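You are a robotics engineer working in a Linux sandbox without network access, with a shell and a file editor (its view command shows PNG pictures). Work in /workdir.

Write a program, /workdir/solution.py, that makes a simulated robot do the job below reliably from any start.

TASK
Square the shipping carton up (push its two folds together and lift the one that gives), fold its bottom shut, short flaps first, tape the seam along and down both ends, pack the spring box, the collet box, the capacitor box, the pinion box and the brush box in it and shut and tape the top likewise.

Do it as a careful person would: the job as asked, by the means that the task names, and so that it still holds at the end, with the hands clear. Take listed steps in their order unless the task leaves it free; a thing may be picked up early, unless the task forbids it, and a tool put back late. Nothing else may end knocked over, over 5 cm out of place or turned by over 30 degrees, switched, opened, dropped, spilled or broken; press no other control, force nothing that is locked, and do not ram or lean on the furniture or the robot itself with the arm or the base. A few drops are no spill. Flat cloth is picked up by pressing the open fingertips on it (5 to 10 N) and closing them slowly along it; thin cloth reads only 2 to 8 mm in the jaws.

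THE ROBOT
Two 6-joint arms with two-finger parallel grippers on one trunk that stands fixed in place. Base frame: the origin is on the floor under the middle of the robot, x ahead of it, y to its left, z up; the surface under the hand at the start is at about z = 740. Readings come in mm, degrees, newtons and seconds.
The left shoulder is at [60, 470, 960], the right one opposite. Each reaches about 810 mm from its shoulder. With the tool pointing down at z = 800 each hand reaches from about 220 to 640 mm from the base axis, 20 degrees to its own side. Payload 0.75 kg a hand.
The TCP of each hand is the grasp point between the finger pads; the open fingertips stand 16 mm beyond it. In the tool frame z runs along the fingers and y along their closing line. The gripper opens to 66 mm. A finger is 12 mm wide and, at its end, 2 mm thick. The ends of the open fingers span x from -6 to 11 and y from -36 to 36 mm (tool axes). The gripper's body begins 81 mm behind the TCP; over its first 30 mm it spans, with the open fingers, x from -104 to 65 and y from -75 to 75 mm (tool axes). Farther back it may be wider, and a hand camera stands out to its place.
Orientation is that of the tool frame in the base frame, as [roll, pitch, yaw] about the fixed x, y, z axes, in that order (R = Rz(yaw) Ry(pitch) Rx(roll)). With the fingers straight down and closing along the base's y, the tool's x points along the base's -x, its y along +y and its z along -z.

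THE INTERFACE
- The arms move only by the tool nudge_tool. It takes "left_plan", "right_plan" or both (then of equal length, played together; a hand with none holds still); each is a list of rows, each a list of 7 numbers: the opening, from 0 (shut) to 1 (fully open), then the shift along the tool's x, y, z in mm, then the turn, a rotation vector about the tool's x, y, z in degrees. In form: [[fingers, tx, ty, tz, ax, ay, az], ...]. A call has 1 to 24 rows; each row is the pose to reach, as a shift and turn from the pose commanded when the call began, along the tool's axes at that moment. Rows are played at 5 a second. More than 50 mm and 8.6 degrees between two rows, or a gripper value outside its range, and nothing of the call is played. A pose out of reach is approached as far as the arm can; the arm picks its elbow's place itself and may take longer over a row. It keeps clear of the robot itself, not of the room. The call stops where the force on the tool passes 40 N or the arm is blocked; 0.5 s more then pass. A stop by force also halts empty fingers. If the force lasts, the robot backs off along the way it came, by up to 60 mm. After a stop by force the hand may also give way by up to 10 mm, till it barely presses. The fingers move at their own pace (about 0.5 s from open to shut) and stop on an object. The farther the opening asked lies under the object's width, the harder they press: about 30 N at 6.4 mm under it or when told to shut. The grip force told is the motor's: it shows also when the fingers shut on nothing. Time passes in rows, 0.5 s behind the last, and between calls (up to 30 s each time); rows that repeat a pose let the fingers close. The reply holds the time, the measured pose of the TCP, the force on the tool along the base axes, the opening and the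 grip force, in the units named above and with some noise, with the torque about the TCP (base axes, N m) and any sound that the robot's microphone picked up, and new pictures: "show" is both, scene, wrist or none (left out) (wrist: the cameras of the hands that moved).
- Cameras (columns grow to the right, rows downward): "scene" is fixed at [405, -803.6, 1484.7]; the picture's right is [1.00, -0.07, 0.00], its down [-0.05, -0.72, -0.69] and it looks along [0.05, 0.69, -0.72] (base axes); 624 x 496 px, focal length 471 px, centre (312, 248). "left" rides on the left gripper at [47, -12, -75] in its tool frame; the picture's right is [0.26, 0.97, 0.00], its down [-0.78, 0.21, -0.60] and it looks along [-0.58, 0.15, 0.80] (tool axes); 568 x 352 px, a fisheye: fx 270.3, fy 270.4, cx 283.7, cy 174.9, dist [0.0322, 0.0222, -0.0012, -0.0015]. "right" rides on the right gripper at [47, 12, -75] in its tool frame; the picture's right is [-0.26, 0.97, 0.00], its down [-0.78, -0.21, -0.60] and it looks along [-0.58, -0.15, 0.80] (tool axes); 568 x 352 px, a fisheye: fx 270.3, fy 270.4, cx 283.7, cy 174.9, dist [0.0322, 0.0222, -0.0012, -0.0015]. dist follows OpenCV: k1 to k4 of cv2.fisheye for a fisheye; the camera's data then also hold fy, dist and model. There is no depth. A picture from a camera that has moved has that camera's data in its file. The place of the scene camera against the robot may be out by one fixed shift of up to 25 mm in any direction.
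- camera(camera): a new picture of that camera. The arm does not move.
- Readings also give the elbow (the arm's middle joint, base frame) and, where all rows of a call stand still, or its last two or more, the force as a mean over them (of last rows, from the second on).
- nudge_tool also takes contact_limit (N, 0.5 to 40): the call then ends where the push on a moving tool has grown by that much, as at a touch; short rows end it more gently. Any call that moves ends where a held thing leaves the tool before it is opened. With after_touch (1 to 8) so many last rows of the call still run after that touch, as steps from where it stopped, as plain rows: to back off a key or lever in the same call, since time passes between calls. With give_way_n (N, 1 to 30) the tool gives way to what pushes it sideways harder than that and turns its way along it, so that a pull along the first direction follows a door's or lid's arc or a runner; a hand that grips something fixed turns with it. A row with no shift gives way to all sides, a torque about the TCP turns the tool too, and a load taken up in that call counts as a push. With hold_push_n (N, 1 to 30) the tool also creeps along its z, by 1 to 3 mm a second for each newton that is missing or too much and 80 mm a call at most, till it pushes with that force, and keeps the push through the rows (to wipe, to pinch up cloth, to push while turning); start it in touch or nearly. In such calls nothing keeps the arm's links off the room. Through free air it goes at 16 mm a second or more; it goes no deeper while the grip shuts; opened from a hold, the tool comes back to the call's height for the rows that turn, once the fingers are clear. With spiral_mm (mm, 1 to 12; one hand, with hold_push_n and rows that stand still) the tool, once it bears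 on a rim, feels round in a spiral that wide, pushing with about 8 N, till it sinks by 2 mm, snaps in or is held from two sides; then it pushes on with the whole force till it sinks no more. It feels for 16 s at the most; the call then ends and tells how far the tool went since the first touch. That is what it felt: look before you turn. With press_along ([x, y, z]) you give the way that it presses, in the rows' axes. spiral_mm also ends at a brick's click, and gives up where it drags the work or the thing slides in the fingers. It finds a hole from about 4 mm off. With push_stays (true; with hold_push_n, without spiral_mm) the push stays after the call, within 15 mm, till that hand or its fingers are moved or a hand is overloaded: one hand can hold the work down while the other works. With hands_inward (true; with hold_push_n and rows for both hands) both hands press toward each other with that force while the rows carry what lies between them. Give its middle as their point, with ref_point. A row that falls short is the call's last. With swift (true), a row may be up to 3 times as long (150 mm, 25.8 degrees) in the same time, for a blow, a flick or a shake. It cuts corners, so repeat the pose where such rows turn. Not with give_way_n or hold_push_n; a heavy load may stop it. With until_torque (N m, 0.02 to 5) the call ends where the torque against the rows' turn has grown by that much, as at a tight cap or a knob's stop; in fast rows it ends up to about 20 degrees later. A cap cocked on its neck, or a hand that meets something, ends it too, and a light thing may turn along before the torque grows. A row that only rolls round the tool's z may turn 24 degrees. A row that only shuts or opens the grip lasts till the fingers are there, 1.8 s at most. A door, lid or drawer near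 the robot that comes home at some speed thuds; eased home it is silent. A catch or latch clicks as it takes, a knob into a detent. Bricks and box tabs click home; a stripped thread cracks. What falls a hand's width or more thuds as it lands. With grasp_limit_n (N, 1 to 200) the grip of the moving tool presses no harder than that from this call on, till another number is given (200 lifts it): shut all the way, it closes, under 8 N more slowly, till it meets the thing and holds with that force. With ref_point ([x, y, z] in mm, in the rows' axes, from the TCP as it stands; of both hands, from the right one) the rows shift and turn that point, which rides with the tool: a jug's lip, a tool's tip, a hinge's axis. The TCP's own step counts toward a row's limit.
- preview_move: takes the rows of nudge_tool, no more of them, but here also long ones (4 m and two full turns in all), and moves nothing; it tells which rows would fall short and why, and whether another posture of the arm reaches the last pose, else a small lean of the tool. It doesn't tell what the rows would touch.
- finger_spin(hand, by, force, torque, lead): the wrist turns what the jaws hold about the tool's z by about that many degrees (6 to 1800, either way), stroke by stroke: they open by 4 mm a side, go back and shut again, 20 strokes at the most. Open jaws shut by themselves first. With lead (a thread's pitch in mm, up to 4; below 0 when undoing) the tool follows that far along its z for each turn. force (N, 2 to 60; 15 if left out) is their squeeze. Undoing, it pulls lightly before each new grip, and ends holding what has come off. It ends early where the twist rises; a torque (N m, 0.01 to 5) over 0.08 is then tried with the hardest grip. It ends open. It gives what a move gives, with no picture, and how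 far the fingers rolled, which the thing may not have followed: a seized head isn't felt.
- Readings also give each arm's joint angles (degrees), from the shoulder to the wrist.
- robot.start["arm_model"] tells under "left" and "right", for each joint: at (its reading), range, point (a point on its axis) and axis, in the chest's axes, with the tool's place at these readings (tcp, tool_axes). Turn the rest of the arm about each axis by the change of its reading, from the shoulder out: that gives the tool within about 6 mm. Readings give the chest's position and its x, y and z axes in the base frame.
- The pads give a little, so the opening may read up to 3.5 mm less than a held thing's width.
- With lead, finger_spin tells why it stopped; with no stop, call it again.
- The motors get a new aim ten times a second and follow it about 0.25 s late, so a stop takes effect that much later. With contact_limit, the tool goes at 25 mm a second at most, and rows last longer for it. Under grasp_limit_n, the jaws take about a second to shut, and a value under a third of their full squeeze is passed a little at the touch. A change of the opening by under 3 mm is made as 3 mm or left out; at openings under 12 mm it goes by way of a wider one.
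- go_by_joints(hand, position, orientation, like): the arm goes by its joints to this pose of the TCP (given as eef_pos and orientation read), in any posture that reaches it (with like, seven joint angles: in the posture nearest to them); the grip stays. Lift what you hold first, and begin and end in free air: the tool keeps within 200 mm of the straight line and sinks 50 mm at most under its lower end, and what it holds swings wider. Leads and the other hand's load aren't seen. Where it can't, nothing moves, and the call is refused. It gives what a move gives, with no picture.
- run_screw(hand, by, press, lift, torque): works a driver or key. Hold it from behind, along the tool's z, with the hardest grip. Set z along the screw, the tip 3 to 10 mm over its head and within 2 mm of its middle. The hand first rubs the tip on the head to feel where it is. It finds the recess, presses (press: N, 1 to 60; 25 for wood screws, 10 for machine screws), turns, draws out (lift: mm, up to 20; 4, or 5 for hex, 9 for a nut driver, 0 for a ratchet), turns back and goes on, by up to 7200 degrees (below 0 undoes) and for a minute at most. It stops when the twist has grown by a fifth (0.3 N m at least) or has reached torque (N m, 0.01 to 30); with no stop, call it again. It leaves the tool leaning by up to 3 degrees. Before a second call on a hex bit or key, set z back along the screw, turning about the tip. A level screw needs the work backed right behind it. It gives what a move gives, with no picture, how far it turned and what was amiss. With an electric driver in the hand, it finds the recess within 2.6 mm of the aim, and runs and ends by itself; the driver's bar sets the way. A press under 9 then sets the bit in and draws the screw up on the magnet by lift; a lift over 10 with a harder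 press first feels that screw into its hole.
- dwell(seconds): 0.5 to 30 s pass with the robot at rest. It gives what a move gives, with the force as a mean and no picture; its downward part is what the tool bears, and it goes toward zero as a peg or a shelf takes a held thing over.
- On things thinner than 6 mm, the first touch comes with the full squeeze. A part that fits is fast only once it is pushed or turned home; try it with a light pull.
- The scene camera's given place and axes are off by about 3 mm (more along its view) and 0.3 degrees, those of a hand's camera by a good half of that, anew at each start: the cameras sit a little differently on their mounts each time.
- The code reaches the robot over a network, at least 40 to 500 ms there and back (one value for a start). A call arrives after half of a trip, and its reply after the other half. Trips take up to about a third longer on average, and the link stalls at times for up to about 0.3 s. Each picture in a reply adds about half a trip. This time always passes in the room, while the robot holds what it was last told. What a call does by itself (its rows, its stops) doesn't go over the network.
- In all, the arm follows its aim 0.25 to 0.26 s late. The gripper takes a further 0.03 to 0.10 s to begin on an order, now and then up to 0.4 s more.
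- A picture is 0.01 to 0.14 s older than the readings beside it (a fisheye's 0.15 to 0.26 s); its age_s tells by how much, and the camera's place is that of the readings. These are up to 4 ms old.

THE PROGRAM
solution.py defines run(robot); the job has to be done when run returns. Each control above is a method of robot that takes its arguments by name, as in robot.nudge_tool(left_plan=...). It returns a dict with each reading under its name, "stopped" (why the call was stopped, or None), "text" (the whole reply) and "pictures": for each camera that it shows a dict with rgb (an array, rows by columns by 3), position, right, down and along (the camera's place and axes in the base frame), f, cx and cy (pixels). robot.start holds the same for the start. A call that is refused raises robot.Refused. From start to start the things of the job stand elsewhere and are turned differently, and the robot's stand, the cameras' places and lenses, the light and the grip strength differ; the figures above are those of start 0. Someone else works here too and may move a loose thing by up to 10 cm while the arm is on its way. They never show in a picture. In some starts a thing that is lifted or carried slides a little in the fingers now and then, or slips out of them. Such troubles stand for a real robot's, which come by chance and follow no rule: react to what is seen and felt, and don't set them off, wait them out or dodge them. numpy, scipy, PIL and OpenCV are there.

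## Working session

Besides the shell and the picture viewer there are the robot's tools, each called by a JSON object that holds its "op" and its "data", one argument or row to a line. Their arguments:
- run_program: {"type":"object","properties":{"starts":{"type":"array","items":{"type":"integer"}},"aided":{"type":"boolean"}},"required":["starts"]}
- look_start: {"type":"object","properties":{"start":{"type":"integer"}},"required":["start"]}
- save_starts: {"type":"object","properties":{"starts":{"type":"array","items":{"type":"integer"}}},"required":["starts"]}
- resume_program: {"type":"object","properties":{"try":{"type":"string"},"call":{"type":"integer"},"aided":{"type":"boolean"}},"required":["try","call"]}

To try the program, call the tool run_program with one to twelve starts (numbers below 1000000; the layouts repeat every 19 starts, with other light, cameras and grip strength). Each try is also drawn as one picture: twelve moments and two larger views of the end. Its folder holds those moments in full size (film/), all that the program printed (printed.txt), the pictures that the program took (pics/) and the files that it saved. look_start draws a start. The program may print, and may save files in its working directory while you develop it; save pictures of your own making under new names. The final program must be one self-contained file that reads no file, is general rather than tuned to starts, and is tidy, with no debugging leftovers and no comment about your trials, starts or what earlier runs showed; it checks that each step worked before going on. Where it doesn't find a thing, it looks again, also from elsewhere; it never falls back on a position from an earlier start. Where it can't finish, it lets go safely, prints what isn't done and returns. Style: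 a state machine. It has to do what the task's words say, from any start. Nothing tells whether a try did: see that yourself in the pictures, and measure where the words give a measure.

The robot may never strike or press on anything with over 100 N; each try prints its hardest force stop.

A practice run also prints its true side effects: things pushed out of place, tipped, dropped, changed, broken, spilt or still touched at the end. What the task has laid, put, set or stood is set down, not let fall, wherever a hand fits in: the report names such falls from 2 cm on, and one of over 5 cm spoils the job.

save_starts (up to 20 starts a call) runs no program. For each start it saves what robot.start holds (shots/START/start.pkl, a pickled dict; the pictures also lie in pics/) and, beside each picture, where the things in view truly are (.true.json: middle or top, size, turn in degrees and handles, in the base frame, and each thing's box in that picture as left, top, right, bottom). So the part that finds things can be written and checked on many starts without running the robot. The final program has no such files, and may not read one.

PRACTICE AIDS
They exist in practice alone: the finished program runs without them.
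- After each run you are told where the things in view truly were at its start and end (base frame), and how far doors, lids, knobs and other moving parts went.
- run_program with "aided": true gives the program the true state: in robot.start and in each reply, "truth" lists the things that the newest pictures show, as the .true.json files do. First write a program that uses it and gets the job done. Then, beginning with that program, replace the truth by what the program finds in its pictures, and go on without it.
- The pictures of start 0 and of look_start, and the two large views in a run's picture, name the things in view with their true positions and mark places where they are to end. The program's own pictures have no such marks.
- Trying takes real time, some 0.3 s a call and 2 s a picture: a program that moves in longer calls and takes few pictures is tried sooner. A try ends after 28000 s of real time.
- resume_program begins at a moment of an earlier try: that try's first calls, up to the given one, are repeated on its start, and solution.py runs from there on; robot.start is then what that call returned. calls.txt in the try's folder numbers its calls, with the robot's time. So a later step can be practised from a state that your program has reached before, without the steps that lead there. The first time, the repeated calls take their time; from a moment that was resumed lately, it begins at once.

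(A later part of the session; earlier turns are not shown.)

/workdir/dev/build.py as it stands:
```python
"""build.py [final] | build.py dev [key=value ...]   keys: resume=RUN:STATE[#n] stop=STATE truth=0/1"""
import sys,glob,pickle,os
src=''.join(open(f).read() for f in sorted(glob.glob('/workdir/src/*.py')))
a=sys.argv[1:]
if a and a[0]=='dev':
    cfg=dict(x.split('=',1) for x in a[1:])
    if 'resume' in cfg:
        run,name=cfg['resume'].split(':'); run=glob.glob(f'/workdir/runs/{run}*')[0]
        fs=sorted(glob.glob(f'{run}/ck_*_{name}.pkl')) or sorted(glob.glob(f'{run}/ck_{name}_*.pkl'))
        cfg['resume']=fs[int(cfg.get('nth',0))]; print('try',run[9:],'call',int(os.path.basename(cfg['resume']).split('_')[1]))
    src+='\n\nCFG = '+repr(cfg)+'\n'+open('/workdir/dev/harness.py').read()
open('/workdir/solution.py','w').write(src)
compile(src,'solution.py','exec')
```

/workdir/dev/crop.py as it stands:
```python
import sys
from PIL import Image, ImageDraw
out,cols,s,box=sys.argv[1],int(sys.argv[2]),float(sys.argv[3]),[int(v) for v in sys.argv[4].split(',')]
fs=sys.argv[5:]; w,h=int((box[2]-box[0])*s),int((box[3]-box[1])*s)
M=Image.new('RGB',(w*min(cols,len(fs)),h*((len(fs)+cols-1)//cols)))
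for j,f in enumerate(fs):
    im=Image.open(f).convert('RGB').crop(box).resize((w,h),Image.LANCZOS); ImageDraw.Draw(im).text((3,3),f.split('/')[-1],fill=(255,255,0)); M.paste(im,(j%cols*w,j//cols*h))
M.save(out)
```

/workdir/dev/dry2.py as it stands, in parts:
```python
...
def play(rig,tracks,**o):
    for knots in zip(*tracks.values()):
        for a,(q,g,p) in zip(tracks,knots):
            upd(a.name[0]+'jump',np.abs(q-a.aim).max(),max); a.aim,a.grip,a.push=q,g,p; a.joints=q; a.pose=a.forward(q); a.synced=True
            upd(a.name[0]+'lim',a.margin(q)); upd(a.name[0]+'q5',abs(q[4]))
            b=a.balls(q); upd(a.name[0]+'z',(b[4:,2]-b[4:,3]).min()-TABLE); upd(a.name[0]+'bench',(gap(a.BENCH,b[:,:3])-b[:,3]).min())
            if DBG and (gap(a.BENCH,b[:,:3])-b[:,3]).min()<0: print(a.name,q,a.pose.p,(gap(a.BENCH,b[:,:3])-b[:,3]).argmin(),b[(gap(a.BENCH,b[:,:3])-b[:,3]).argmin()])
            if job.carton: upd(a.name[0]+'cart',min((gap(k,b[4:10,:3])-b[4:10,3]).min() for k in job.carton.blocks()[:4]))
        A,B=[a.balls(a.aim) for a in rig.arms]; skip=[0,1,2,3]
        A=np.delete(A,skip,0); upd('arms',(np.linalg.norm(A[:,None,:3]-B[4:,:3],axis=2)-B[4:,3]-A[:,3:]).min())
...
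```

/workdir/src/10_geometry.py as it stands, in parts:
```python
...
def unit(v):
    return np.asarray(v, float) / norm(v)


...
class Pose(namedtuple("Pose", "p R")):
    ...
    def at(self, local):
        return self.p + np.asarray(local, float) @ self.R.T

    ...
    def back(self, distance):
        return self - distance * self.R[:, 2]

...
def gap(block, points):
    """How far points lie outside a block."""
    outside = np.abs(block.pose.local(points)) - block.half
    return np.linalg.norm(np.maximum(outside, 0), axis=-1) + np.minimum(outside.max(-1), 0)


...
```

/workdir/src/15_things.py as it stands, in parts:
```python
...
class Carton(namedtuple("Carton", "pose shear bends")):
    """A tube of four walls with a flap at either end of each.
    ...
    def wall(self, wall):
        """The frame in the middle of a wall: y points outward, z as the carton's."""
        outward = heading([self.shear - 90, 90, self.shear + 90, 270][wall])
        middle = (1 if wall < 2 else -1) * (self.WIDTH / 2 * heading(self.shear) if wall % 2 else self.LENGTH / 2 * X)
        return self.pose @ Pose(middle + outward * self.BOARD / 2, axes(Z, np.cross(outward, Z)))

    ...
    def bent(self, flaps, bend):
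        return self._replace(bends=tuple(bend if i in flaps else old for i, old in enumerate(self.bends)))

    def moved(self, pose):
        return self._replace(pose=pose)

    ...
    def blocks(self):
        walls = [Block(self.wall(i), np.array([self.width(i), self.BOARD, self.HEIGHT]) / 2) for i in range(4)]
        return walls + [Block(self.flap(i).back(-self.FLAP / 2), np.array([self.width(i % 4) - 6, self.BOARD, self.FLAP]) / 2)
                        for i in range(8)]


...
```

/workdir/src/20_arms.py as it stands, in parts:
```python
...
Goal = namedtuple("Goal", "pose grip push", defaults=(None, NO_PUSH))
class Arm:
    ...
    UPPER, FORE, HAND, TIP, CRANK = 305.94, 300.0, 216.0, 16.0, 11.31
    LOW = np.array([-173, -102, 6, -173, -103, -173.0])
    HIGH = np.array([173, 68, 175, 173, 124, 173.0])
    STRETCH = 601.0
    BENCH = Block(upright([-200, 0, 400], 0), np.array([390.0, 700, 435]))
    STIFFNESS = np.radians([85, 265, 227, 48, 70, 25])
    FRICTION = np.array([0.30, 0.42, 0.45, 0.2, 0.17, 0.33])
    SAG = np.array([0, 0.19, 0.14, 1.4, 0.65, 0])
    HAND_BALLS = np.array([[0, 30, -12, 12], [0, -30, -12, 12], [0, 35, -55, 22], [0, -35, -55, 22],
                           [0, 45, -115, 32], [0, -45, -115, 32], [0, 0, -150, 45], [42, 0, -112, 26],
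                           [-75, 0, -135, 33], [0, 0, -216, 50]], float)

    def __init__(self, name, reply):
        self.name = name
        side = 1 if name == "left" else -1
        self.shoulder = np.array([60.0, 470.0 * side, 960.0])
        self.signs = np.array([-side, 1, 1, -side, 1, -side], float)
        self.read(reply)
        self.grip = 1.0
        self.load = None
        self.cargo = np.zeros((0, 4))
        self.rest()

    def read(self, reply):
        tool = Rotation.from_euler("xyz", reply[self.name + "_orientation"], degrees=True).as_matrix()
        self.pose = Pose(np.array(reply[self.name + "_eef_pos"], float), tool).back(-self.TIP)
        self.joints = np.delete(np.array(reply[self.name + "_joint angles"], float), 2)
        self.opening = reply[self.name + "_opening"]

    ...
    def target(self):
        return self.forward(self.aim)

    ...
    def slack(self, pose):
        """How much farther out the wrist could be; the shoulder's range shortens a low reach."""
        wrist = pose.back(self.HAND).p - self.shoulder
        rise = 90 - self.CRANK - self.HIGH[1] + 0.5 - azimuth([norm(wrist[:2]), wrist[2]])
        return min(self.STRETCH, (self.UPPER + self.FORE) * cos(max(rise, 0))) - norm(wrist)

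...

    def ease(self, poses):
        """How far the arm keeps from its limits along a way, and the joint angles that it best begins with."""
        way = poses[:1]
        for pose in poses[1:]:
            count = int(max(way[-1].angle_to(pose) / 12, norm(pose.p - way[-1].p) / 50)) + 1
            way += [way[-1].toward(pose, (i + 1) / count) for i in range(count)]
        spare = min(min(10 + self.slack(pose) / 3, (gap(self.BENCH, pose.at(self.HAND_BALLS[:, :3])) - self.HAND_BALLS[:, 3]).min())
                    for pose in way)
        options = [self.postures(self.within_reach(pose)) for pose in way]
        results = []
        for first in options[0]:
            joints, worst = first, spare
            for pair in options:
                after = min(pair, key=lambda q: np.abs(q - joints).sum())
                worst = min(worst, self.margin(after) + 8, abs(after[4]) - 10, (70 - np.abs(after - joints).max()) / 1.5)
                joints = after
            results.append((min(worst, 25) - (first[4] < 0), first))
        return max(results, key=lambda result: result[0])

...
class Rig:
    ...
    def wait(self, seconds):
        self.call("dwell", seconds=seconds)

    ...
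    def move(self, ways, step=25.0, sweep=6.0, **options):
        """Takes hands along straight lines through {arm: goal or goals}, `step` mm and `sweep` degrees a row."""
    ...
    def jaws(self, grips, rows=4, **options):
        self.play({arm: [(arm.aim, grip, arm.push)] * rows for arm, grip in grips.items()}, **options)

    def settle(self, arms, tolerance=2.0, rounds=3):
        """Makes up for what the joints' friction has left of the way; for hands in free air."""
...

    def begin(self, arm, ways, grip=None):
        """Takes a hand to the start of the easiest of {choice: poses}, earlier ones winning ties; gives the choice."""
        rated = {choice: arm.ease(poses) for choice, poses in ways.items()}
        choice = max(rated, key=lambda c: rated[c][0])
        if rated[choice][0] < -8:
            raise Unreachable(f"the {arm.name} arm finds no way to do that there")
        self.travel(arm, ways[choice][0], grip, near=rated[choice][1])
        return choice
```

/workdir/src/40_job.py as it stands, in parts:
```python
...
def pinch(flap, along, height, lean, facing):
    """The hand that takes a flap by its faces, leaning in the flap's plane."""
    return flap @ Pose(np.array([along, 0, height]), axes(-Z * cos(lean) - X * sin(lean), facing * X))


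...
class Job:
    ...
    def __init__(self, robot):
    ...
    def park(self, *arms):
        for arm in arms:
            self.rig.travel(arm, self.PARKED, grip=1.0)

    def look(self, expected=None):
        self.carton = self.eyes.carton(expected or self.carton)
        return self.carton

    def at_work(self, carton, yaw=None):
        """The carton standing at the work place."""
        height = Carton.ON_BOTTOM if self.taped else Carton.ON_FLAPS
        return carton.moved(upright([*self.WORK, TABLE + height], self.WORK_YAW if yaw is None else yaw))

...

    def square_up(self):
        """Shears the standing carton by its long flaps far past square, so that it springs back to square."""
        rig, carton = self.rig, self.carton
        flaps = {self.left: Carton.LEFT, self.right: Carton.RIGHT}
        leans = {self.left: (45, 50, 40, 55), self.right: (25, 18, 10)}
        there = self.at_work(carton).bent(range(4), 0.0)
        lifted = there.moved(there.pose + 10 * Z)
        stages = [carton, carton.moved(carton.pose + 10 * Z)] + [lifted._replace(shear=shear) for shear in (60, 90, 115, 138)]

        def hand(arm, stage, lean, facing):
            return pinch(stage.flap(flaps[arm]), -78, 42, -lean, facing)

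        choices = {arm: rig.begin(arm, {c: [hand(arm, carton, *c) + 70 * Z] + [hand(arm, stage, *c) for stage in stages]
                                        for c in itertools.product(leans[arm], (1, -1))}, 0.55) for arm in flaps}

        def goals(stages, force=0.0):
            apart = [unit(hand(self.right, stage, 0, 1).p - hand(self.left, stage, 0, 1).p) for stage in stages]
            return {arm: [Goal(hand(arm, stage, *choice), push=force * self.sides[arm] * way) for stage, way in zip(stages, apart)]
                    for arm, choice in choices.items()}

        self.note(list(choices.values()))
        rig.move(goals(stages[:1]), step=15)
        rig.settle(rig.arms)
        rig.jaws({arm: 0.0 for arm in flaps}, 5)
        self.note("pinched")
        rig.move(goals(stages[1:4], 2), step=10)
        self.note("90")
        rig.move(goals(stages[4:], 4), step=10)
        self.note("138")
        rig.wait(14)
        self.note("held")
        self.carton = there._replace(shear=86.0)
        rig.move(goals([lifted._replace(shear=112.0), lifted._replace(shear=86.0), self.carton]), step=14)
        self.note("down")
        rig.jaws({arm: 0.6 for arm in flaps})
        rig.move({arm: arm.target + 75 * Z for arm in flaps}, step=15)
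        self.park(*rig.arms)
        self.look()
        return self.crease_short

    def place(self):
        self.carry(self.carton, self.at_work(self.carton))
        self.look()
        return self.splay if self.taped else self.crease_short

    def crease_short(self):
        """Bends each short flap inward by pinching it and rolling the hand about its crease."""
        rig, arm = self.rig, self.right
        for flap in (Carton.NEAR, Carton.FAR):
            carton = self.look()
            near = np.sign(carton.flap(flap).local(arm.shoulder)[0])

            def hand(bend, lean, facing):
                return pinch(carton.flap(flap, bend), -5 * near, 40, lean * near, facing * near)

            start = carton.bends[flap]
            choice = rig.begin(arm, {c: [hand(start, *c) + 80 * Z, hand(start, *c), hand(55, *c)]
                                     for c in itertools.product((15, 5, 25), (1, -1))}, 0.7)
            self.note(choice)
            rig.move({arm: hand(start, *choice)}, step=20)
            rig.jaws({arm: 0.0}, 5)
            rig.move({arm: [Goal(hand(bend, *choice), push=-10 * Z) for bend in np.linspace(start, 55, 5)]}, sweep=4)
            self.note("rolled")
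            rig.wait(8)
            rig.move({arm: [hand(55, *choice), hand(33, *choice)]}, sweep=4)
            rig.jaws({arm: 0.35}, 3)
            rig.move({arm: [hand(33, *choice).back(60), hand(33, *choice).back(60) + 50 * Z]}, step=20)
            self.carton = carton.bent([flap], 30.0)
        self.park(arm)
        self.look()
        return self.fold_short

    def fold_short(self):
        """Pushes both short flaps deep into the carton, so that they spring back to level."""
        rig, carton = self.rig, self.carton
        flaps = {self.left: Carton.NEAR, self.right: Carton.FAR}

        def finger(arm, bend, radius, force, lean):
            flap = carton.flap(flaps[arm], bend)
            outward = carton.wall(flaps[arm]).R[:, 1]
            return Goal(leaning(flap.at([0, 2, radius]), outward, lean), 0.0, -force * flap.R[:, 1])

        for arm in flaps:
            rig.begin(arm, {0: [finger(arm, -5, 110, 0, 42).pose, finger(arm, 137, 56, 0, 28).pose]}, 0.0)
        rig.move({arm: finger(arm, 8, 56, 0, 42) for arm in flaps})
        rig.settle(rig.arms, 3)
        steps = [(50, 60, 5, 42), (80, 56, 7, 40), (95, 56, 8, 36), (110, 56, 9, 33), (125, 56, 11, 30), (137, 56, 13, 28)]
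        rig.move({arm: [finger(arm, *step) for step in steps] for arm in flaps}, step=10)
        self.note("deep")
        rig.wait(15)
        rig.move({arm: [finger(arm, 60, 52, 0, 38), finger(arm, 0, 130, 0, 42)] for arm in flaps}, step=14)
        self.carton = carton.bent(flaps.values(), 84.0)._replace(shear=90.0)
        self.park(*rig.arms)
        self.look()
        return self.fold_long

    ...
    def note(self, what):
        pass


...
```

View /workdir/view/a.png

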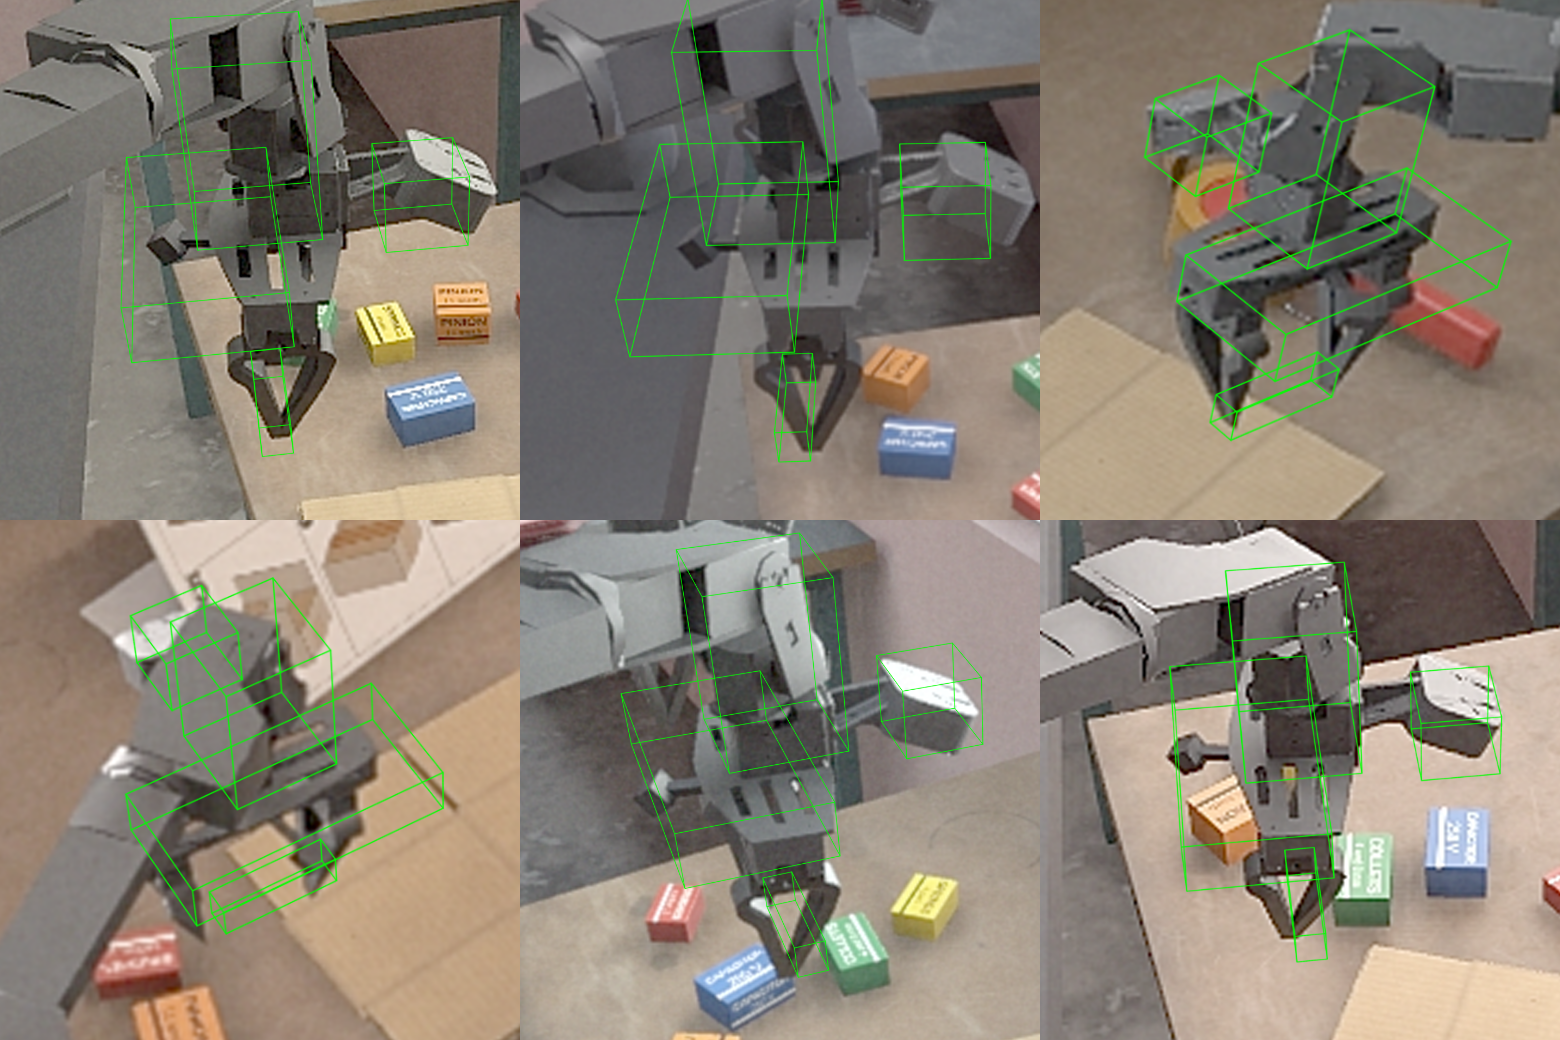

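```bash
cd /workdir && python - <<'E'
s=open('src/20_arms.py').read()
a=s.index("    HAND_BALLS = np.array"); b=s.index("    def __init__(self, name, reply):")
s=s[:a]+'''    FINGER_BALLS = np.array([[0, 30, -12, 12], [0, -30, -12, 12], [0, 35, -55, 26], [0, -35, -55, 26]], float)
    BODY_BALLS = np.array([[0, -56, -110, 21], [0, 56, -110, 21], [0, -28, -110, 24], [0, 28, -110, 24], [51, 0, -100, 17],
                           [-82, 0, -135, 27], [-45, 0, -135, 18], [0, 0, -145, 38], [0, 0, -216, 48]], float)
    HAND_BALLS = np.vstack([FINGER_BALLS, BODY_BALLS])

'''+s[b:]
s=s.replace('''    def ease(self, poses):
        """How far the arm keeps from its limits along a way, and the joint angles that it best begins with."""''','''    def room(self, poses, blocks):
        """How far the hand's body keeps from blocks."""
        centres = np.array([pose.at(self.BODY_BALLS[:, :3]) for pose in poses])
        return min((gap(block, centres) - self.BODY_BALLS[:, 3]).min() for block in blocks)

    def ease(self, poses, blocks=()):
        """How far the arm keeps from its limits and from blocks along a way, and the joint angles to begin with."""''')
s=s.replace('''        spare = min(min(10 + self.slack(pose) / 3, (gap(self.BENCH, pose.at(self.HAND_BALLS[:, :3])) - self.HAND_BALLS[:, 3]).min())
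                    for pose in way)
''','''        spare = min(10 + min(self.slack(pose) for pose in way) / 3, 2 * self.room(way, [self.BENCH, *blocks]))
''')
s=s.replace("def begin(self, arm, ways, grip=None):","def begin(self, arm, ways, grip=None, avoid=()):").replace("arm.ease(poses) for choice","arm.ease(poses, avoid) for choice")
open('src/20_arms.py','w').write(s)

s=open('src/40_job.py').read()
a=s.index("    def square_up(self):"); b=s.index("    def place(self):")
s=s[:a]+'''    def square_up(self):
        """Shears the standing carton by its long flaps far past square, so that it springs back to square."""
        rig, carton = self.rig, self.carton
        flaps = {self.left: Carton.RIGHT, self.right: Carton.LEFT}
        leans = {self.left: (38, 44, 50), self.right: (15, 8, 0)}
        along = Carton.LENGTH / 2 - np.clip(32 / np.tan(np.radians(min(carton.shear, 80))), 52, 78)
        square = self.at_work(carton).bent(range(4), 0.0)._replace(shear=88.0)

        def sheared(shear, rise):
            other = square._replace(shear=float(shear))
            return other.moved(other.pose + square.wall(Carton.RIGHT).p - other.wall(Carton.RIGHT).p + rise * Z)

        def hand(arm, stage, lean, facing):
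            return pinch(stage.flap(flaps[arm]), along, 45, lean, facing)

        def goals(stages, force=0.0):
            apart = [unit(hand(self.right, stage, 0, 1).p - hand(self.left, stage, 0, 1).p) for stage in stages]
            return {arm: [Goal(hand(arm, stage, *choice), push=-force * self.sides[arm] * way) for stage, way in zip(stages, apart)]
                    for arm, choice in choices.items()}

        stages = [carton, carton.moved(carton.pose + 12 * Z)] + [sheared(shear, 15) for shear in (60, 90, 115, 139)]
        choices = {arm: rig.begin(arm, {c: [hand(arm, carton, *c) + 70 * Z] + [hand(arm, stage, *c) for stage in stages]
                                        for c in itertools.product(leans[arm], (1, -1))}, 0.55) for arm in flaps}
        self.note(list(choices.values()))
        rig.move(goals(stages[:1]), step=15)
        rig.settle(rig.arms)
        rig.jaws({arm: 0.0 for arm in flaps}, 5)
        self.note("pinched")
        rig.move(goals(stages[1:4], 2), step=10)
        self.note("90")
        rig.move(goals(stages[4:], 5), step=10)
        self.note("138")
        rig.wait(14)
        self.note("held")
        self.carton = square
        rig.move(goals([sheared(112, 15), sheared(88, 15), square]), step=12)
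        self.note("down")
        rig.jaws({arm: 0.5 for arm in flaps})
        rig.move({arm: arm.target.back(35) + 50 * Z for arm in flaps}, step=15)
        self.park(*rig.arms)
        self.look()
        return self.crease_short

'''+s[b:]
a=s.index("    def crease_short(self):"); b=s.index("    def fold_short(self):")
s=s[:a]+'''    def crease_short(self):
        """Bends each short flap inward by pinching it and rolling the hand about its crease."""
        rig, arm = self.rig, self.right
        for flap in (Carton.NEAR, Carton.FAR):
            carton = self.look()

            def hand(bend, along, lean, facing):
                return pinch(carton.flap(flap, bend), along, 40, lean, facing)

            start = carton.bends[flap]
            choices = itertools.product((0, -12, 12, -24, 24), (0, -8, 8, -16, 16), (1, -1))
            choice = rig.begin(arm, {c: [hand(start, *c).back(80), hand(start, *c), hand(55, *c)] for c in choices}, 0.7,
                               avoid=[carton.blocks()[4 + long] for long in (Carton.LEFT, Carton.RIGHT)])
            self.note(choice)
            rig.move({arm: hand(start, *choice)}, step=20)
            rig.jaws({arm: 0.0}, 5)
            rig.move({arm: [Goal(hand(bend, *choice), push=-10 * Z) for bend in np.linspace(start, 55, 5)]}, sweep=4)
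            self.note("rolled")
            rig.wait(8)
            rig.move({arm: [hand(55, *choice), hand(31, *choice)]}, sweep=4)
            rig.jaws({arm: 0.35}, 3)
            rig.move({arm: [hand(31, *choice).back(60), hand(31, *choice).back(60) + 50 * Z]}, step=20)
            self.carton = carton.bent([flap], 30.0)
        self.park(arm)
        self.look()
        return self.fold_short

'''+s[b:]
open('src/40_job.py','w').write(s)
s=open('dev/dry2.py').read()
s=s.replace("b[4:10,:3])-b[4:10,3]","b[4:13,:3])-b[4:13,3]")
open('dev/dry2.py','w').write(s)
E
cd dev && python dry2.py 18; cd .. && python dev/build.py dev resume=067:square_up stop=take_gun
```

```text
survey         []
open_up       llim=21 []
stand_up      rbench=18 rlim=17 rq5=29 [(35, 20, -55, 1)]
square_up     arms=0 llim=19 lq5=29 rlean=9 rlim=18 [[(44, 1), (0, 1)]]
crease_short  rlim=18 [(24, 0, -1), (-24, 16, 1)]
fold_short    llim=16 rlean=8 rlim=9 []
fold_long     lcart=18 llim=24 lq5=24 [[(-50, 15), (25, 25)], (0.0, 30)]
take_gun      rq5=18 rz=-62 [10]
tape          arms=3 llean=10 llim=8 rlim=20 []
put_gun       rlim=24 rq5=18 rz=-68 []
turn_over     llim=15 lq5=27 rlim=9 [(1, [1, 1]), (20, 0, -67.5, 25, 12)]
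place          [(0, 0, 0, 1)]
splay         llim=19 lq5=23 [(0, -40), (-55, -85)]
crease_short  rlim=23 [(0, 0, -1), (0, 8, 1)]
fold_short    llim=11 lq5=30 rlean=2 rlim=9 []
fold_long     llim=14 rlim=16 [[(-40, 20), (25, 25)], (-50.0, 30)]
take_gun      rq5=18 rz=-62 [10]
tape          arms=4 llean=4 llim=2 lq5=26 rlim=28 rz=25 []
put_gun       rlim=24 rq5=18 rz=-68 []
try runs/067_start18 call 45
```

{"op": "resume_program", "data": {
  "try": "runs/067_start18",
  "call": 45,
  "aided": true
}}

```text
start 18: the program ran to its end; ended at 434 s after 72 calls; force stops 0; side effects: none; picture: runs/068_start18/film.png
truly, at the start (base frame, mm): shipping carton middle [463.0, -45.0, 742.0], turned -90.0 degrees; spring box middle [440.0, 269.0, 753.0], turned -82.0 degrees; shipping carton inside top [421.0, -45.0, 818.0], turned -90.0 degrees; collet box middle [370.0, 283.0, 755.0], turned -106.0 degrees; capacitor box middle [462.0, 148.0, 756.0], turned -169.0 degrees; pinion box middle [515.0, 281.0, 758.0], turned -7.0 degrees; brush box middle [593.0, 277.0, 752.0], turned 98.0 degrees; shipping carton front bottom flap middle [377.0, -44.0, 742.0], turned to 0.0 degrees (shut 90.0, open 0.0); shipping carton back bottom flap middle [376.0, -194.0, 751.0], turned to 0.0 degrees (shut 90.0, open 0.0); shipping carton left bottom flap middle [381.0, -9.0, 748.0], turned to 0.0 degrees (shut 90.0, open 0.0); shipping carton right bottom flap middle [380.0, -229.0, 744.0], turned to -0.0 degrees (shut 90.0, open 0.0); shipping carton left wall middle [463.0, -10.0, 748.0], turned to 2.0 degrees (shut 90.0, open 0.0); shipping carton back wall middle [462.0, -195.0, 751.0], turned to 178.0 degrees (shut 90.0, open 0.0); shipping carton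 right wall middle [462.0, -230.0, 744.0], turned to 2.0 degrees (shut 90.0, open 0.0); shipping carton front top flap middle [550.0, -45.0, 742.0], turned to 0.0 degrees (shut 90.0, open 0.0); shipping carton left top flap middle [546.0, -10.0, 748.0], turned to 0.0 degrees (shut 90.0, open 0.0)
truly, at the end (base frame, mm): shipping carton middle [386.0, -189.0, 864.0], turned -48.0 degrees; spring box middle [440.0, 269.0, 753.0], turned -82.0 degrees; collet box middle [370.0, 283.0, 755.0], turned -106.0 degrees; capacitor box middle [470.0, 166.0, 756.0], turned -168.0 degrees; pinion box middle [515.0, 281.0, 758.0], turned -7.0 degrees; brush box middle [593.0, 277.0, 752.0], turned 98.0 degrees; shipping carton front bottom flap middle [408.0, -168.0, 935.0], turned to 53.1 degrees (shut 90.0, open 0.0); shipping carton left bottom flap middle [394.0, -85.0, 909.0], turned to 88.7 degrees (shut 90.0, open 0.0); shipping carton back bottom flap middle [480.0, -110.0, 935.0], turned to 53.1 degrees (shut 90.0, open 0.0); shipping carton right bottom flap middle [495.0, -192.0, 909.0], turned to 88.7 degrees (shut 90.0, open 0.0); shipping carton left wall middle [369.0, -56.0, 864.0], turned to 87.9 degrees (shut 90.0, open 0.0); shipping carton right wall middle [520.0, -221.0, 864.0], turned to 87.9 degrees (shut 90.0, open 0.0); shipping carton back wall middle [503.0, -89.0, 864.0], turned to 92.1 degrees (shut 90.0, open 0.0); shipping carton front top flap middle [386.0, -188.0, 778.0], turned to 1.1 degrees (shut 90.0, open 0.0); shipping carton left top flap middle [369.0, -55.0, 782.0], turned to -1.1 degrees (shut 90.0, open 0.0); shipping carton right top flap middle [520.0, -222.0, 782.0], turned to -0.0 degrees (shut 90.0, open 0.0)
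truly, parts that move: shipping carton front bottom flap turns from 90 (shut) to 0 (open) degrees: 0 at the start, -4.3 to 90.3 on the way, 53.1 at the end; shipping carton back bottom flap turns from 90 (shut) to 0 (open) degrees: 0 at the start, -5.4 to 90.3 on the way, 53.1 at the end; shipping carton left bottom flap turns from 90 (shut) to 0 (open) degrees: 0 at the start, -3.6 to 137.8 on the way, 88.7 at the end; shipping carton right bottom flap turns from 90 (shut) to 0 (open) degrees: -0 at the start, -4.7 to 140.3 on the way, 88.7 at the end; shipping carton left wall turns from 90 (shut) to 0 (open) degrees: 2 at the start, 2 to 135 on the way, 87.9 at the end; shipping carton back wall turns from 90 (shut) to 0 (open) degrees: 178 at the start, 45 to 178 on the way, 92.1 at the end; shipping carton right wall turns from 90 (shut) to 0 (open) degrees: 2 at the start, 2 to 135 on the way, 87.9 at the end; shipping carton front top flap turns from 90 (shut) to 0 (open) degrees: 0 at the start, -1.1 to 13.3 on the way, 1.1 at the end
== #45 t=142 square_up C[ 434 -169  864] y-59 t0 w29 b-0/-0/0/0
#49 [(44, 1), (0, 1)] l[0 0 6]o36 r[-2  0  5]o36 C[ 434 -168  864] y-59 t0 w29 b-0/-0/0/0
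#54 pinched l[15  8  3]o3 r[ 0 -1  0]o3 C[ 434 -160  867] y-62 t3 w27 b-1/2/-4/-4
#55 90 l[  6   6 -13]o2 r[ 1 -3  5]o3 C[ 448 -148  877] y-47 t7 w87 b-1/1/1/4
#56 138 l[  0   0 -14]o2 r[ 2 -2 -2]o4 C[ 388 -126  873] y-47 t10 w135 b-3/-3/1/7
#57 held l[ -1   0 -14]o2 r[ 1 -1 -1]o4 C[ 387 -126  873] y-47 t10 w135 b-3/-3/1/7
#58 down l[9 3 0]o2 r[ 0  0 -1]o3 C[ 444 -151  865] y-47 t2 w89 b-2/4/1/-1
== #66 t=224 crease_short C[ 444 -144  864] y-49 t0 w87 b-1/1/-1/0
#67 (24, 0, -1) r[1 0 5]o47 C[ 444 -144  864] y-49 t0 w87 b-1/1/-1/0
#70 rolled r[ 0 -3 -4]o2 C[ 445 -143  864] y-49 t0 w87 b-1/1/56/0
#75 (-12, 0, 1) r[-2  0  6]o46 C[ 444 -142  864] y-50 t0 w87 b-1/1/32/0
#78 rolled r[-2  4  4]o3 C[ 443 -143  864] y-50 t0 w87 b55/0/32/0
== #86 t=298 fold_short C[ 444 -142  864] y-50 t0 w87 b30/0/32/0
#94 deep l[ 6 -3 11]o0 r[ 2 -2  5]o0 C[ 447 -145  864] y-50 t0 w90 b140/0/138/-2
== #102 t=368 fold_long C[ 437 -139  864] y-51 t0 w87 b92/0/90/-2
#106 [(-45, 15), (25, 25)] l[-1  0 11]o0 r[-1  0  0]o0 C[ 437 -139  864] y-51 t0 w87 b92/0/90/-2
#108 (0.0, 30) l[18 16 -3]o0 r[ 2 -4  0]o0 C[ 446 -136  864] y-47 t0 w88 b87/21/87/24
#109 (45, 90) l[-6 -4  8]o0 r[ 2 -3  0]o0 C[ 444 -139  864] y-48 t0 w89 b90/90/90/90
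== #117 t=433 take_gun C[ 444 -139  864] y-48 t0 w88 b89/53/89/53
```

```bash
cd /workdir && python dev/build.py dev resume=068:take_gun stop=place
```

```text
try runs/068_start18 call 117
```

{"op": "resume_program", "data": {
  "try": "runs/068_start18",
  "call": 117,
  "aided": true
}}

```text
start 18: the program crashed; ended at 633 s after 80 calls; force stops 1, the hardest at 44 N; side effects: sp carton back is still touched; sp carton back bottom is still touched; picture: runs/069_start18/film.png
truly, at the start (base frame, mm): shipping carton middle [463.0, -45.0, 742.0], turned -90.0 degrees; spring box middle [440.0, 269.0, 753.0], turned -82.0 degrees; shipping carton inside top [421.0, -45.0, 818.0], turned -90.0 degrees; collet box middle [370.0, 283.0, 755.0], turned -106.0 degrees; capacitor box middle [462.0, 148.0, 756.0], turned -169.0 degrees; pinion box middle [515.0, 281.0, 758.0], turned -7.0 degrees; brush box middle [593.0, 277.0, 752.0], turned 98.0 degrees; shipping carton front bottom flap middle [377.0, -44.0, 742.0], turned to 0.0 degrees (shut 90.0, open 0.0); shipping carton back bottom flap middle [376.0, -194.0, 751.0], turned to 0.0 degrees (shut 90.0, open 0.0); shipping carton left bottom flap middle [381.0, -9.0, 748.0], turned to 0.0 degrees (shut 90.0, open 0.0); shipping carton right bottom flap middle [380.0, -229.0, 744.0], turned to -0.0 degrees (shut 90.0, open 0.0); shipping carton left wall middle [463.0, -10.0, 748.0], turned to 2.0 degrees (shut 90.0, open 0.0); shipping carton back wall middle [462.0, -195.0, 751.0], turned to 178.0 degrees (shut 90.0, open 0.0); shipping carton right wall middle [462.0, -230.0, 744.0], turned to 2.0 degrees (shut 90.0, open 0.0); shipping carton front top flap middle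 [550.0, -45.0, 742.0], turned to 0.0 degrees (shut 90.0, open 0.0); shipping carton left top flap middle [546.0, -10.0, 748.0], turned to 0.0 degrees (shut 90.0, open 0.0)
truly, at the end (base frame, mm): spring box middle [440.0, 269.0, 753.0], turned -82.0 degrees; shipping carton inside top [411.0, -165.0, 818.0], turned -80.0 degrees; collet box middle [370.0, 283.0, 755.0], turned -106.0 degrees; capacitor box middle [470.0, 166.0, 756.0], turned -168.0 degrees; pinion box middle [515.0, 281.0, 758.0], turned -7.0 degrees; brush box middle [593.0, 277.0, 752.0], turned 98.0 degrees; shipping carton back wall middle [453.0, -164.0, 895.0], turned to 92.6 degrees (shut 90.0, open 0.0); shipping carton right bottom flap middle [422.0, -241.0, 820.0], turned to 89.8 degrees (shut 90.0, open 0.0); shipping carton back bottom flap middle [406.0, -173.0, 857.0], turned to 90.1 degrees (shut 90.0, open 0.0); shipping carton right wall middle [472.0, -271.0, 819.0], turned to 87.4 degrees (shut 90.0, open 0.0); shipping carton back top flap middle [538.0, -149.0, 896.0], turned to -0.5 degrees (shut 90.0, open 0.0); shipping carton right top flap middle [553.0, -257.0, 818.0], turned to -0.0 degrees (shut 90.0, open 0.0); shipping carton front bottom flap middle [405.0, -166.0, 780.0], turned to 90.1 degrees (shut 90.0, open 0.0); red tape gun middle [603.0, -358.0, 769.0], turned 13.0 degrees; leaflet middle [783.0, 44.0, 873.0], turned -73.0 degrees
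truly, parts that move: shipping carton front bottom flap turns from 90 (shut) to 0 (open) degrees: 0 at the start, -4.3 to 90.3 on the way, 90.1 at the end; shipping carton back bottom flap turns from 90 (shut) to 0 (open) degrees: 0 at the start, -3.2 to 90.3 on the way, 90.1 at the end; shipping carton left bottom flap turns from 90 (shut) to 0 (open) degrees: 0 at the start, -3.6 to 137.8 on the way, 89.8 at the end; shipping carton right bottom flap turns from 90 (shut) to 0 (open) degrees: -0 at the start, -4.7 to 140.3 on the way, 89.8 at the end; shipping carton left wall turns from 90 (shut) to 0 (open) degrees: 2 at the start, 2 to 135 on the way, 87.9 at the end; shipping carton back wall turns from 90 (shut) to 0 (open) degrees: 178 at the start, 45 to 178 on the way, 92.6 at the end; shipping carton right wall turns from 90 (shut) to 0 (open) degrees: 2 at the start, 2 to 135 on the way, 87.4 at the end; shipping carton front top flap turns from 90 (shut) to 0 (open) degrees: 0 at the start, -1.1 to 13.3 on the way, 1 at the end
90/90/90 roller[-102   -4   11]
#157 roll l[0 2 9]o0 r[ 8 -8  5]o22 C[ 445 -138  864] y-48 t0 w88 b90/90/90/90 roller[-103   -3   12]
#159 roll l[0 2 9]o0 r[ 13 -10  13]o22 C[ 445 -139  864] y-48 t0 w88 b90/90/90/90 roller[-100    3   12]
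#161 roll l[2 1 9]o0 r[16 -8 42]o25 C[ 445 -139  864] y-48 t0 w88 b90/90/90/90 roller[-77  11  11] heard: snap, rip
#163 cut l[2 1 9]o0 r[1 0 5]o22 C[ 444 -140  864] y-48 t0 w88 b90/90/90/90 roller[-217   24   34] heard: rip, snap
== #167 t=544 put_gun C[ 444 -139  864] y-48 t0 w88 b89/90/89/90
#172 down r[ 3 -3  8]o22 C[ 444 -139  864] y-48 t0 w88 b90/90/90/90 roller[ 392   79 -143]
== #182 t=588 turn_over C[ 443 -139  864] y-48 t0 w88 b90/90/90/90
#187 (1, [1, 1]) l[ 0 -2  3]o59 r[0 0 6]o60 C[ 443 -139  864] y-48 t0 w88 b90/90/90/90
#190 squeezed l[13  8  1]o59 r[-7  6 -2]o59 C[ 432 -140  864] y-62 t0 w88 b90/90/90/90
#191 (20, 0, -68.78423108741357, 25, 12) l[6 3 3]o59 r[-8  6 -5]o60 C[ 414 -141  864] y-78 t0 w88 b90/90/90/90
#192 (60, 0, -90, 10, 0) l[-4  0 -1]o59 r[-1  0 -3]o60 C[ 405 -142  884] y-90 t3 w88 b90/90/90/90
#193 (75, 45, -90, 0, 0) l[-5 -3  5]o59 r[-1 -1 -3]o60 C[ 431 -144  883] y-90 t20 w88 b90/90/90/90
#194 (75, 90, -90, 0, 0) l[-5 -4 -4]o59 r[-1  0 -5]o60 C[ 455 -145  883] y-89 t11 w88 b90/90/90/90
#195 (75, 135, -90, 10, 0) l[-6 -5 -8]o59 r[ 1 -1 -5]o60 C[ 483 -146  903] y-88 t43 w88 b90/90/90/90
#196 (45, 180, -90, 20, 0) l[-24 -19  -2]o59 r[-11  18  -2]o60 C[ 445 -159  819] y-78 t0 w88 b90/90/90/90
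!! STOP 197 stopped in row 10 (right hand): the force on the tool passed its limit at 44 N (the readings are from after the stop); the commanded pose is now the measured on
Traceback (most recent call last):
  File "solution.py", line 1059, in run
    state = state()
  File "solution.py", line 914, in turn_over
    rig.move(goals([stage], 9), step=10, sweep=5)
    ~~~~~~~~^^^^^^^^^^^^^^^^^^^^^^^^^^^^^^^^^^^^^
  File "solution.py", line 427, in move
    self.play(tracks, **options)
    ~~~~~~~~~^^^^^^^^^^^^^^^^^^^
  File "solution.py", line 398, in play
    raise Blocked(reply["stopped"] or "the arms would meet")
<run_path>.Blocked: stopped in row 10 (right hand): the force on the tool passed its limit at 44 N (the readings are from after the stop); the commanded pose is now the measured one
```

```bash
cd /workdir && head -32 runs/069_start18/printed.txt
```

```text
== #117 t=433 take_gun C[ 444 -139  864] y-48 t0 w88 b89/53/89/53
#122 10 r[0 0 2]o66 C[ 444 -139  864] y-48 t0 w88 b89/53/89/53
#126 gripped r[2 0 0]o22 C[ 444 -139  864] y-48 t0 w88 b89/53/89/53
   hold [-51.7 -14.6 -13.3] z [ 84.    0.4 -54.2] slope 33
== #128 t=457 tape C[ 444 -139  864] y-48 t0 w88 b89/53/89/53
   hold [-52.4 -16.9 -13.2] z [ 84.5   1.8 -53.5] slope 32
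#136 held l[-9 -4  9]o66 r[-1 -1  1]o22 C[ 445 -139  864] y-48 t0 w88 b90/88/90/90 roller[158   1  71]
#138 down l[-9 -4  9]o66 r[ 2 -1 -1]o22 C[ 445 -139  864] y-48 t0 w88 b90/88/90/90 roller[151   1 -56]
#140 roll l[-9 -4  9]o66 r[0 2 0]o22 C[ 445 -139  864] y-48 t0 w88 b90/88/90/90 roller[128   4 -55]
#142 roll l[-9 -4  9]o66 r[-3  5  1]o22 C[ 445 -139  864] y-48 t0 w88 b90/88/90/90 roller[124   4   1]
#144 roll l[-9 -4  9]o66 r[-4  3 -2]o22 C[ 445 -139  864] y-48 t0 w88 b90/88/90/90 roller[122   0   6]
#146 roll l[-9 -4  9]o66 r[ 1 -4 -5]o22 C[ 445 -139  864] y-48 t0 w88 b90/88/90/90 roller[120  -3   7]
#148 roll l[-9 -4  9]o66 r[ 0 -4  1]o22 C[ 445 -139  864] y-48 t0 w88 b90/90/90/90 roller[37 -3 11] heard: rip, rip
#150 aside l[0 3 9]o0 r[ 0 -3  1]o22 C[ 445 -138  864] y-48 t0 w88 b90/90/90/90 roller[38 -3 12]
#153 roll l[0 3 9]o0 r[ 0 -3  0]o22 C[ 445 -138  864] y-48 t0 w88 b90/90/90/90 roller[-34  -7  12] heard: rip, rip heard: rip
#155 roll l[0 2 9]o0 r[ 1 -4  1]o22 C[ 445 -138  864] y-48 t0 w88 b90/90/90/90 roller[-102   -4   11]
#157 roll l[0 2 9]o0 r[ 8 -8  5]o22 C[ 445 -138  864] y-48 t0 w88 b90/90/90/90 roller[-103   -3   12]
#159 roll l[0 2 9]o0 r[ 13 -10  13]o22 C[ 445 -139  864] y-48 t0 w88 b90/90/90/90 roller[-100    3   12]
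#161 roll l[2 1 9]o0 r[16 -8 42]o25 C[ 445 -139  864] y-48 t0 w88 b90/90/90/90 roller[-77  11  11] heard: snap, rip
#163 cut l[2 1 9]o0 r[1 0 5]o22 C[ 444 -140  864] y-48 t0 w88 b90/90/90/90 roller[-217   24   34] heard: rip, snap
== #167 t=544 put_gun C[ 444 -139  864] y-48 t0 w88 b89/90/89/90
#172 down r[ 3 -3  8]o22 C[ 444 -139  864] y-48 t0 w88 b90/90/90/90 roller[ 392   79 -143]
== #182 t=588 turn_over C[ 443 -139  864] y-48 t0 w88 b90/90/90/90
#187 (1, [1, 1]) l[ 0 -2  3]o59 r[0 0 6]o60 C[ 443 -139  864] y-48 t0 w88 b90/90/90/90
#190 squeezed l[13  8  1]o59 r[-7  6 -2]o59 C[ 432 -140  864] y-62 t0 w88 b90/90/90/90
#191 (20, 0, -68.78423108741357, 25, 12) l[6 3 3]o59 r[-8  6 -5]o60 C[ 414 -141  864] y-78 t0 w88 b90/90/90/90
#192 (60, 0, -90, 10, 0) l[-4  0 -1]o59 r[-1  0 -3]o60 C[ 405 -142  884] y-90 t3 w88 b90/90/90/90
#193 (75, 45, -90, 0, 0) l[-5 -3  5]o59 r[-1 -1 -3]o60 C[ 431 -144  883] y-90 t20 w88 b90/90/90/90
#194 (75, 90, -90, 0, 0) l[-5 -4 -4]o59 r[-1  0 -5]o60 C[ 455 -145  883] y-89 t11 w88 b90/90/90/90
#195 (75, 135, -90, 10, 0) l[-6 -5 -8]o59 r[ 1 -1 -5]o60 C[ 483 -146  903] y-88 t43 w88 b90/90/90/90
#196 (45, 180, -90, 20, 0) l[-24 -19  -2]o59 r[-11  18  -2]o60 C[ 445 -159  819] y-78 t0 w88 b90/90/90/90
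!! STOP 197 stopped in row 10 (right hand): the force on the tool passed its limit at 44 N (the readings are from after the stop); the commanded pose is now the measured on
```

View /workdir/runs/069_start18/film.png

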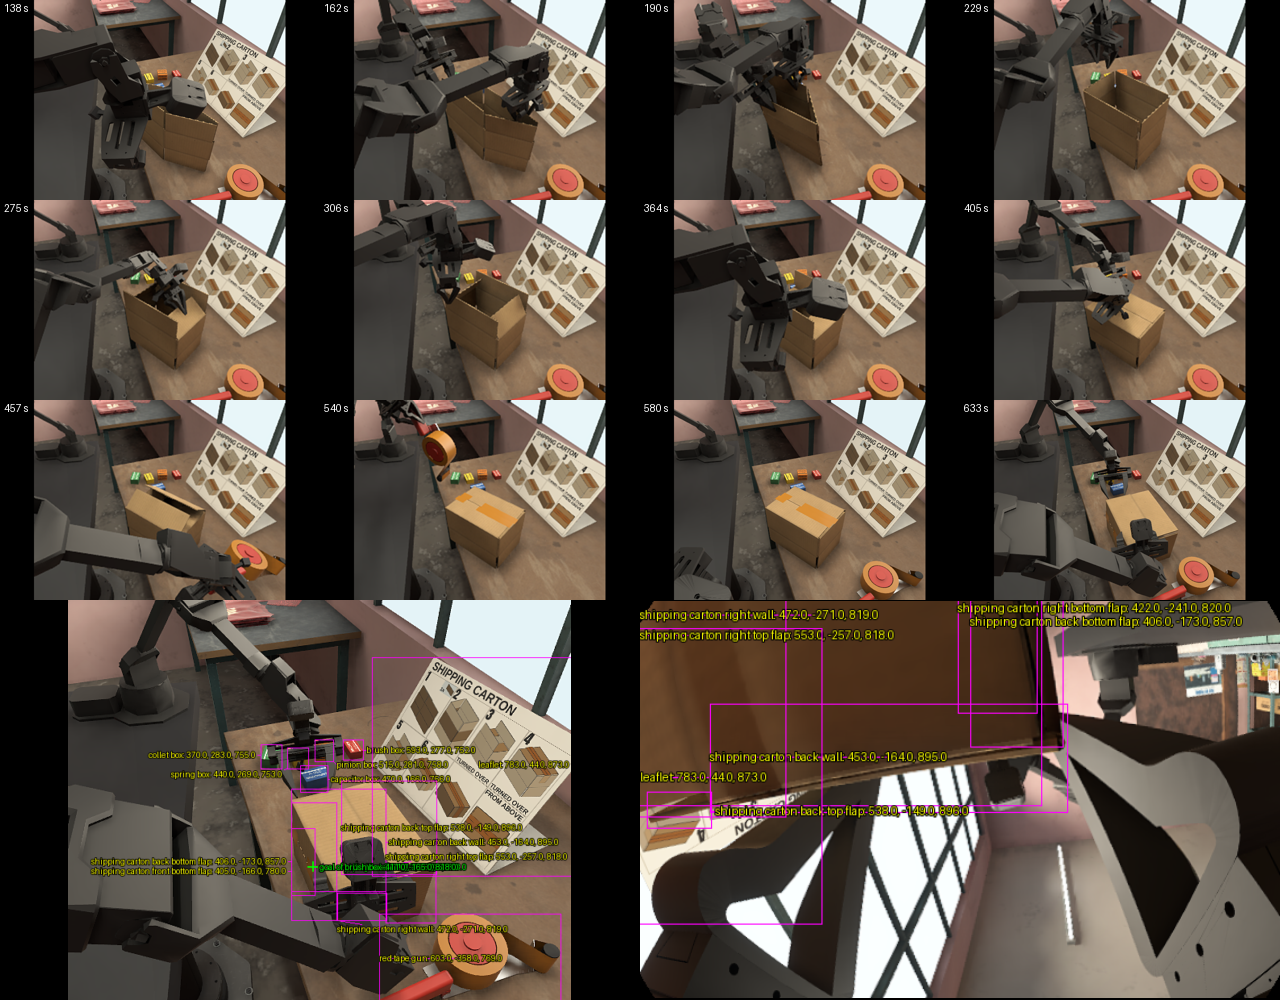

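```bash
cd /workdir && python dev/crop.py view/a.png 2 3.0 150,30,450,400 runs/069_start18/film/09*.png runs/069_start18/film/10*.png; ls runs/069_start18/pics | head -30; ls runs/041*/ runs/041*/pics | head -40
```

```text
161_scene.json
161_scene.png
172_right.json
172_right.png
177_right.json
177_right.png
182_right.json
182_right.png
184_right.json
184_right.png
186_right.json
186_right.png
188_right.json
188_right.png
190_right.json
190_right.png
192_right.json
192_right.png
194_right.json
194_right.png
196_right.json
196_right.png
200_right.json
200_right.png
202_right.json
202_right.png
204_right.json
204_right.png
206_right.json
206_right.png
runs/041_start18/:
calls.txt
film
film.png
log.pkl
pics
printed.txt
solution.py

runs/041_start18/pics:
334_scene.json
334_scene.png
337_scene.json
337_scene.png
339_scene.json
339_scene.png
341_scene.json
341_scene.png
343_scene.json
343_scene.png
345_scene.json
345_scene.png
347_scene.json
347_scene.png
349_scene.json
349_scene.png
351_scene.json
351_scene.png
353_scene.json
353_scene.png
355_scene.json
355_scene.png
357_scene.json
357_scene.png
359_scene.json
359_scene.png
```

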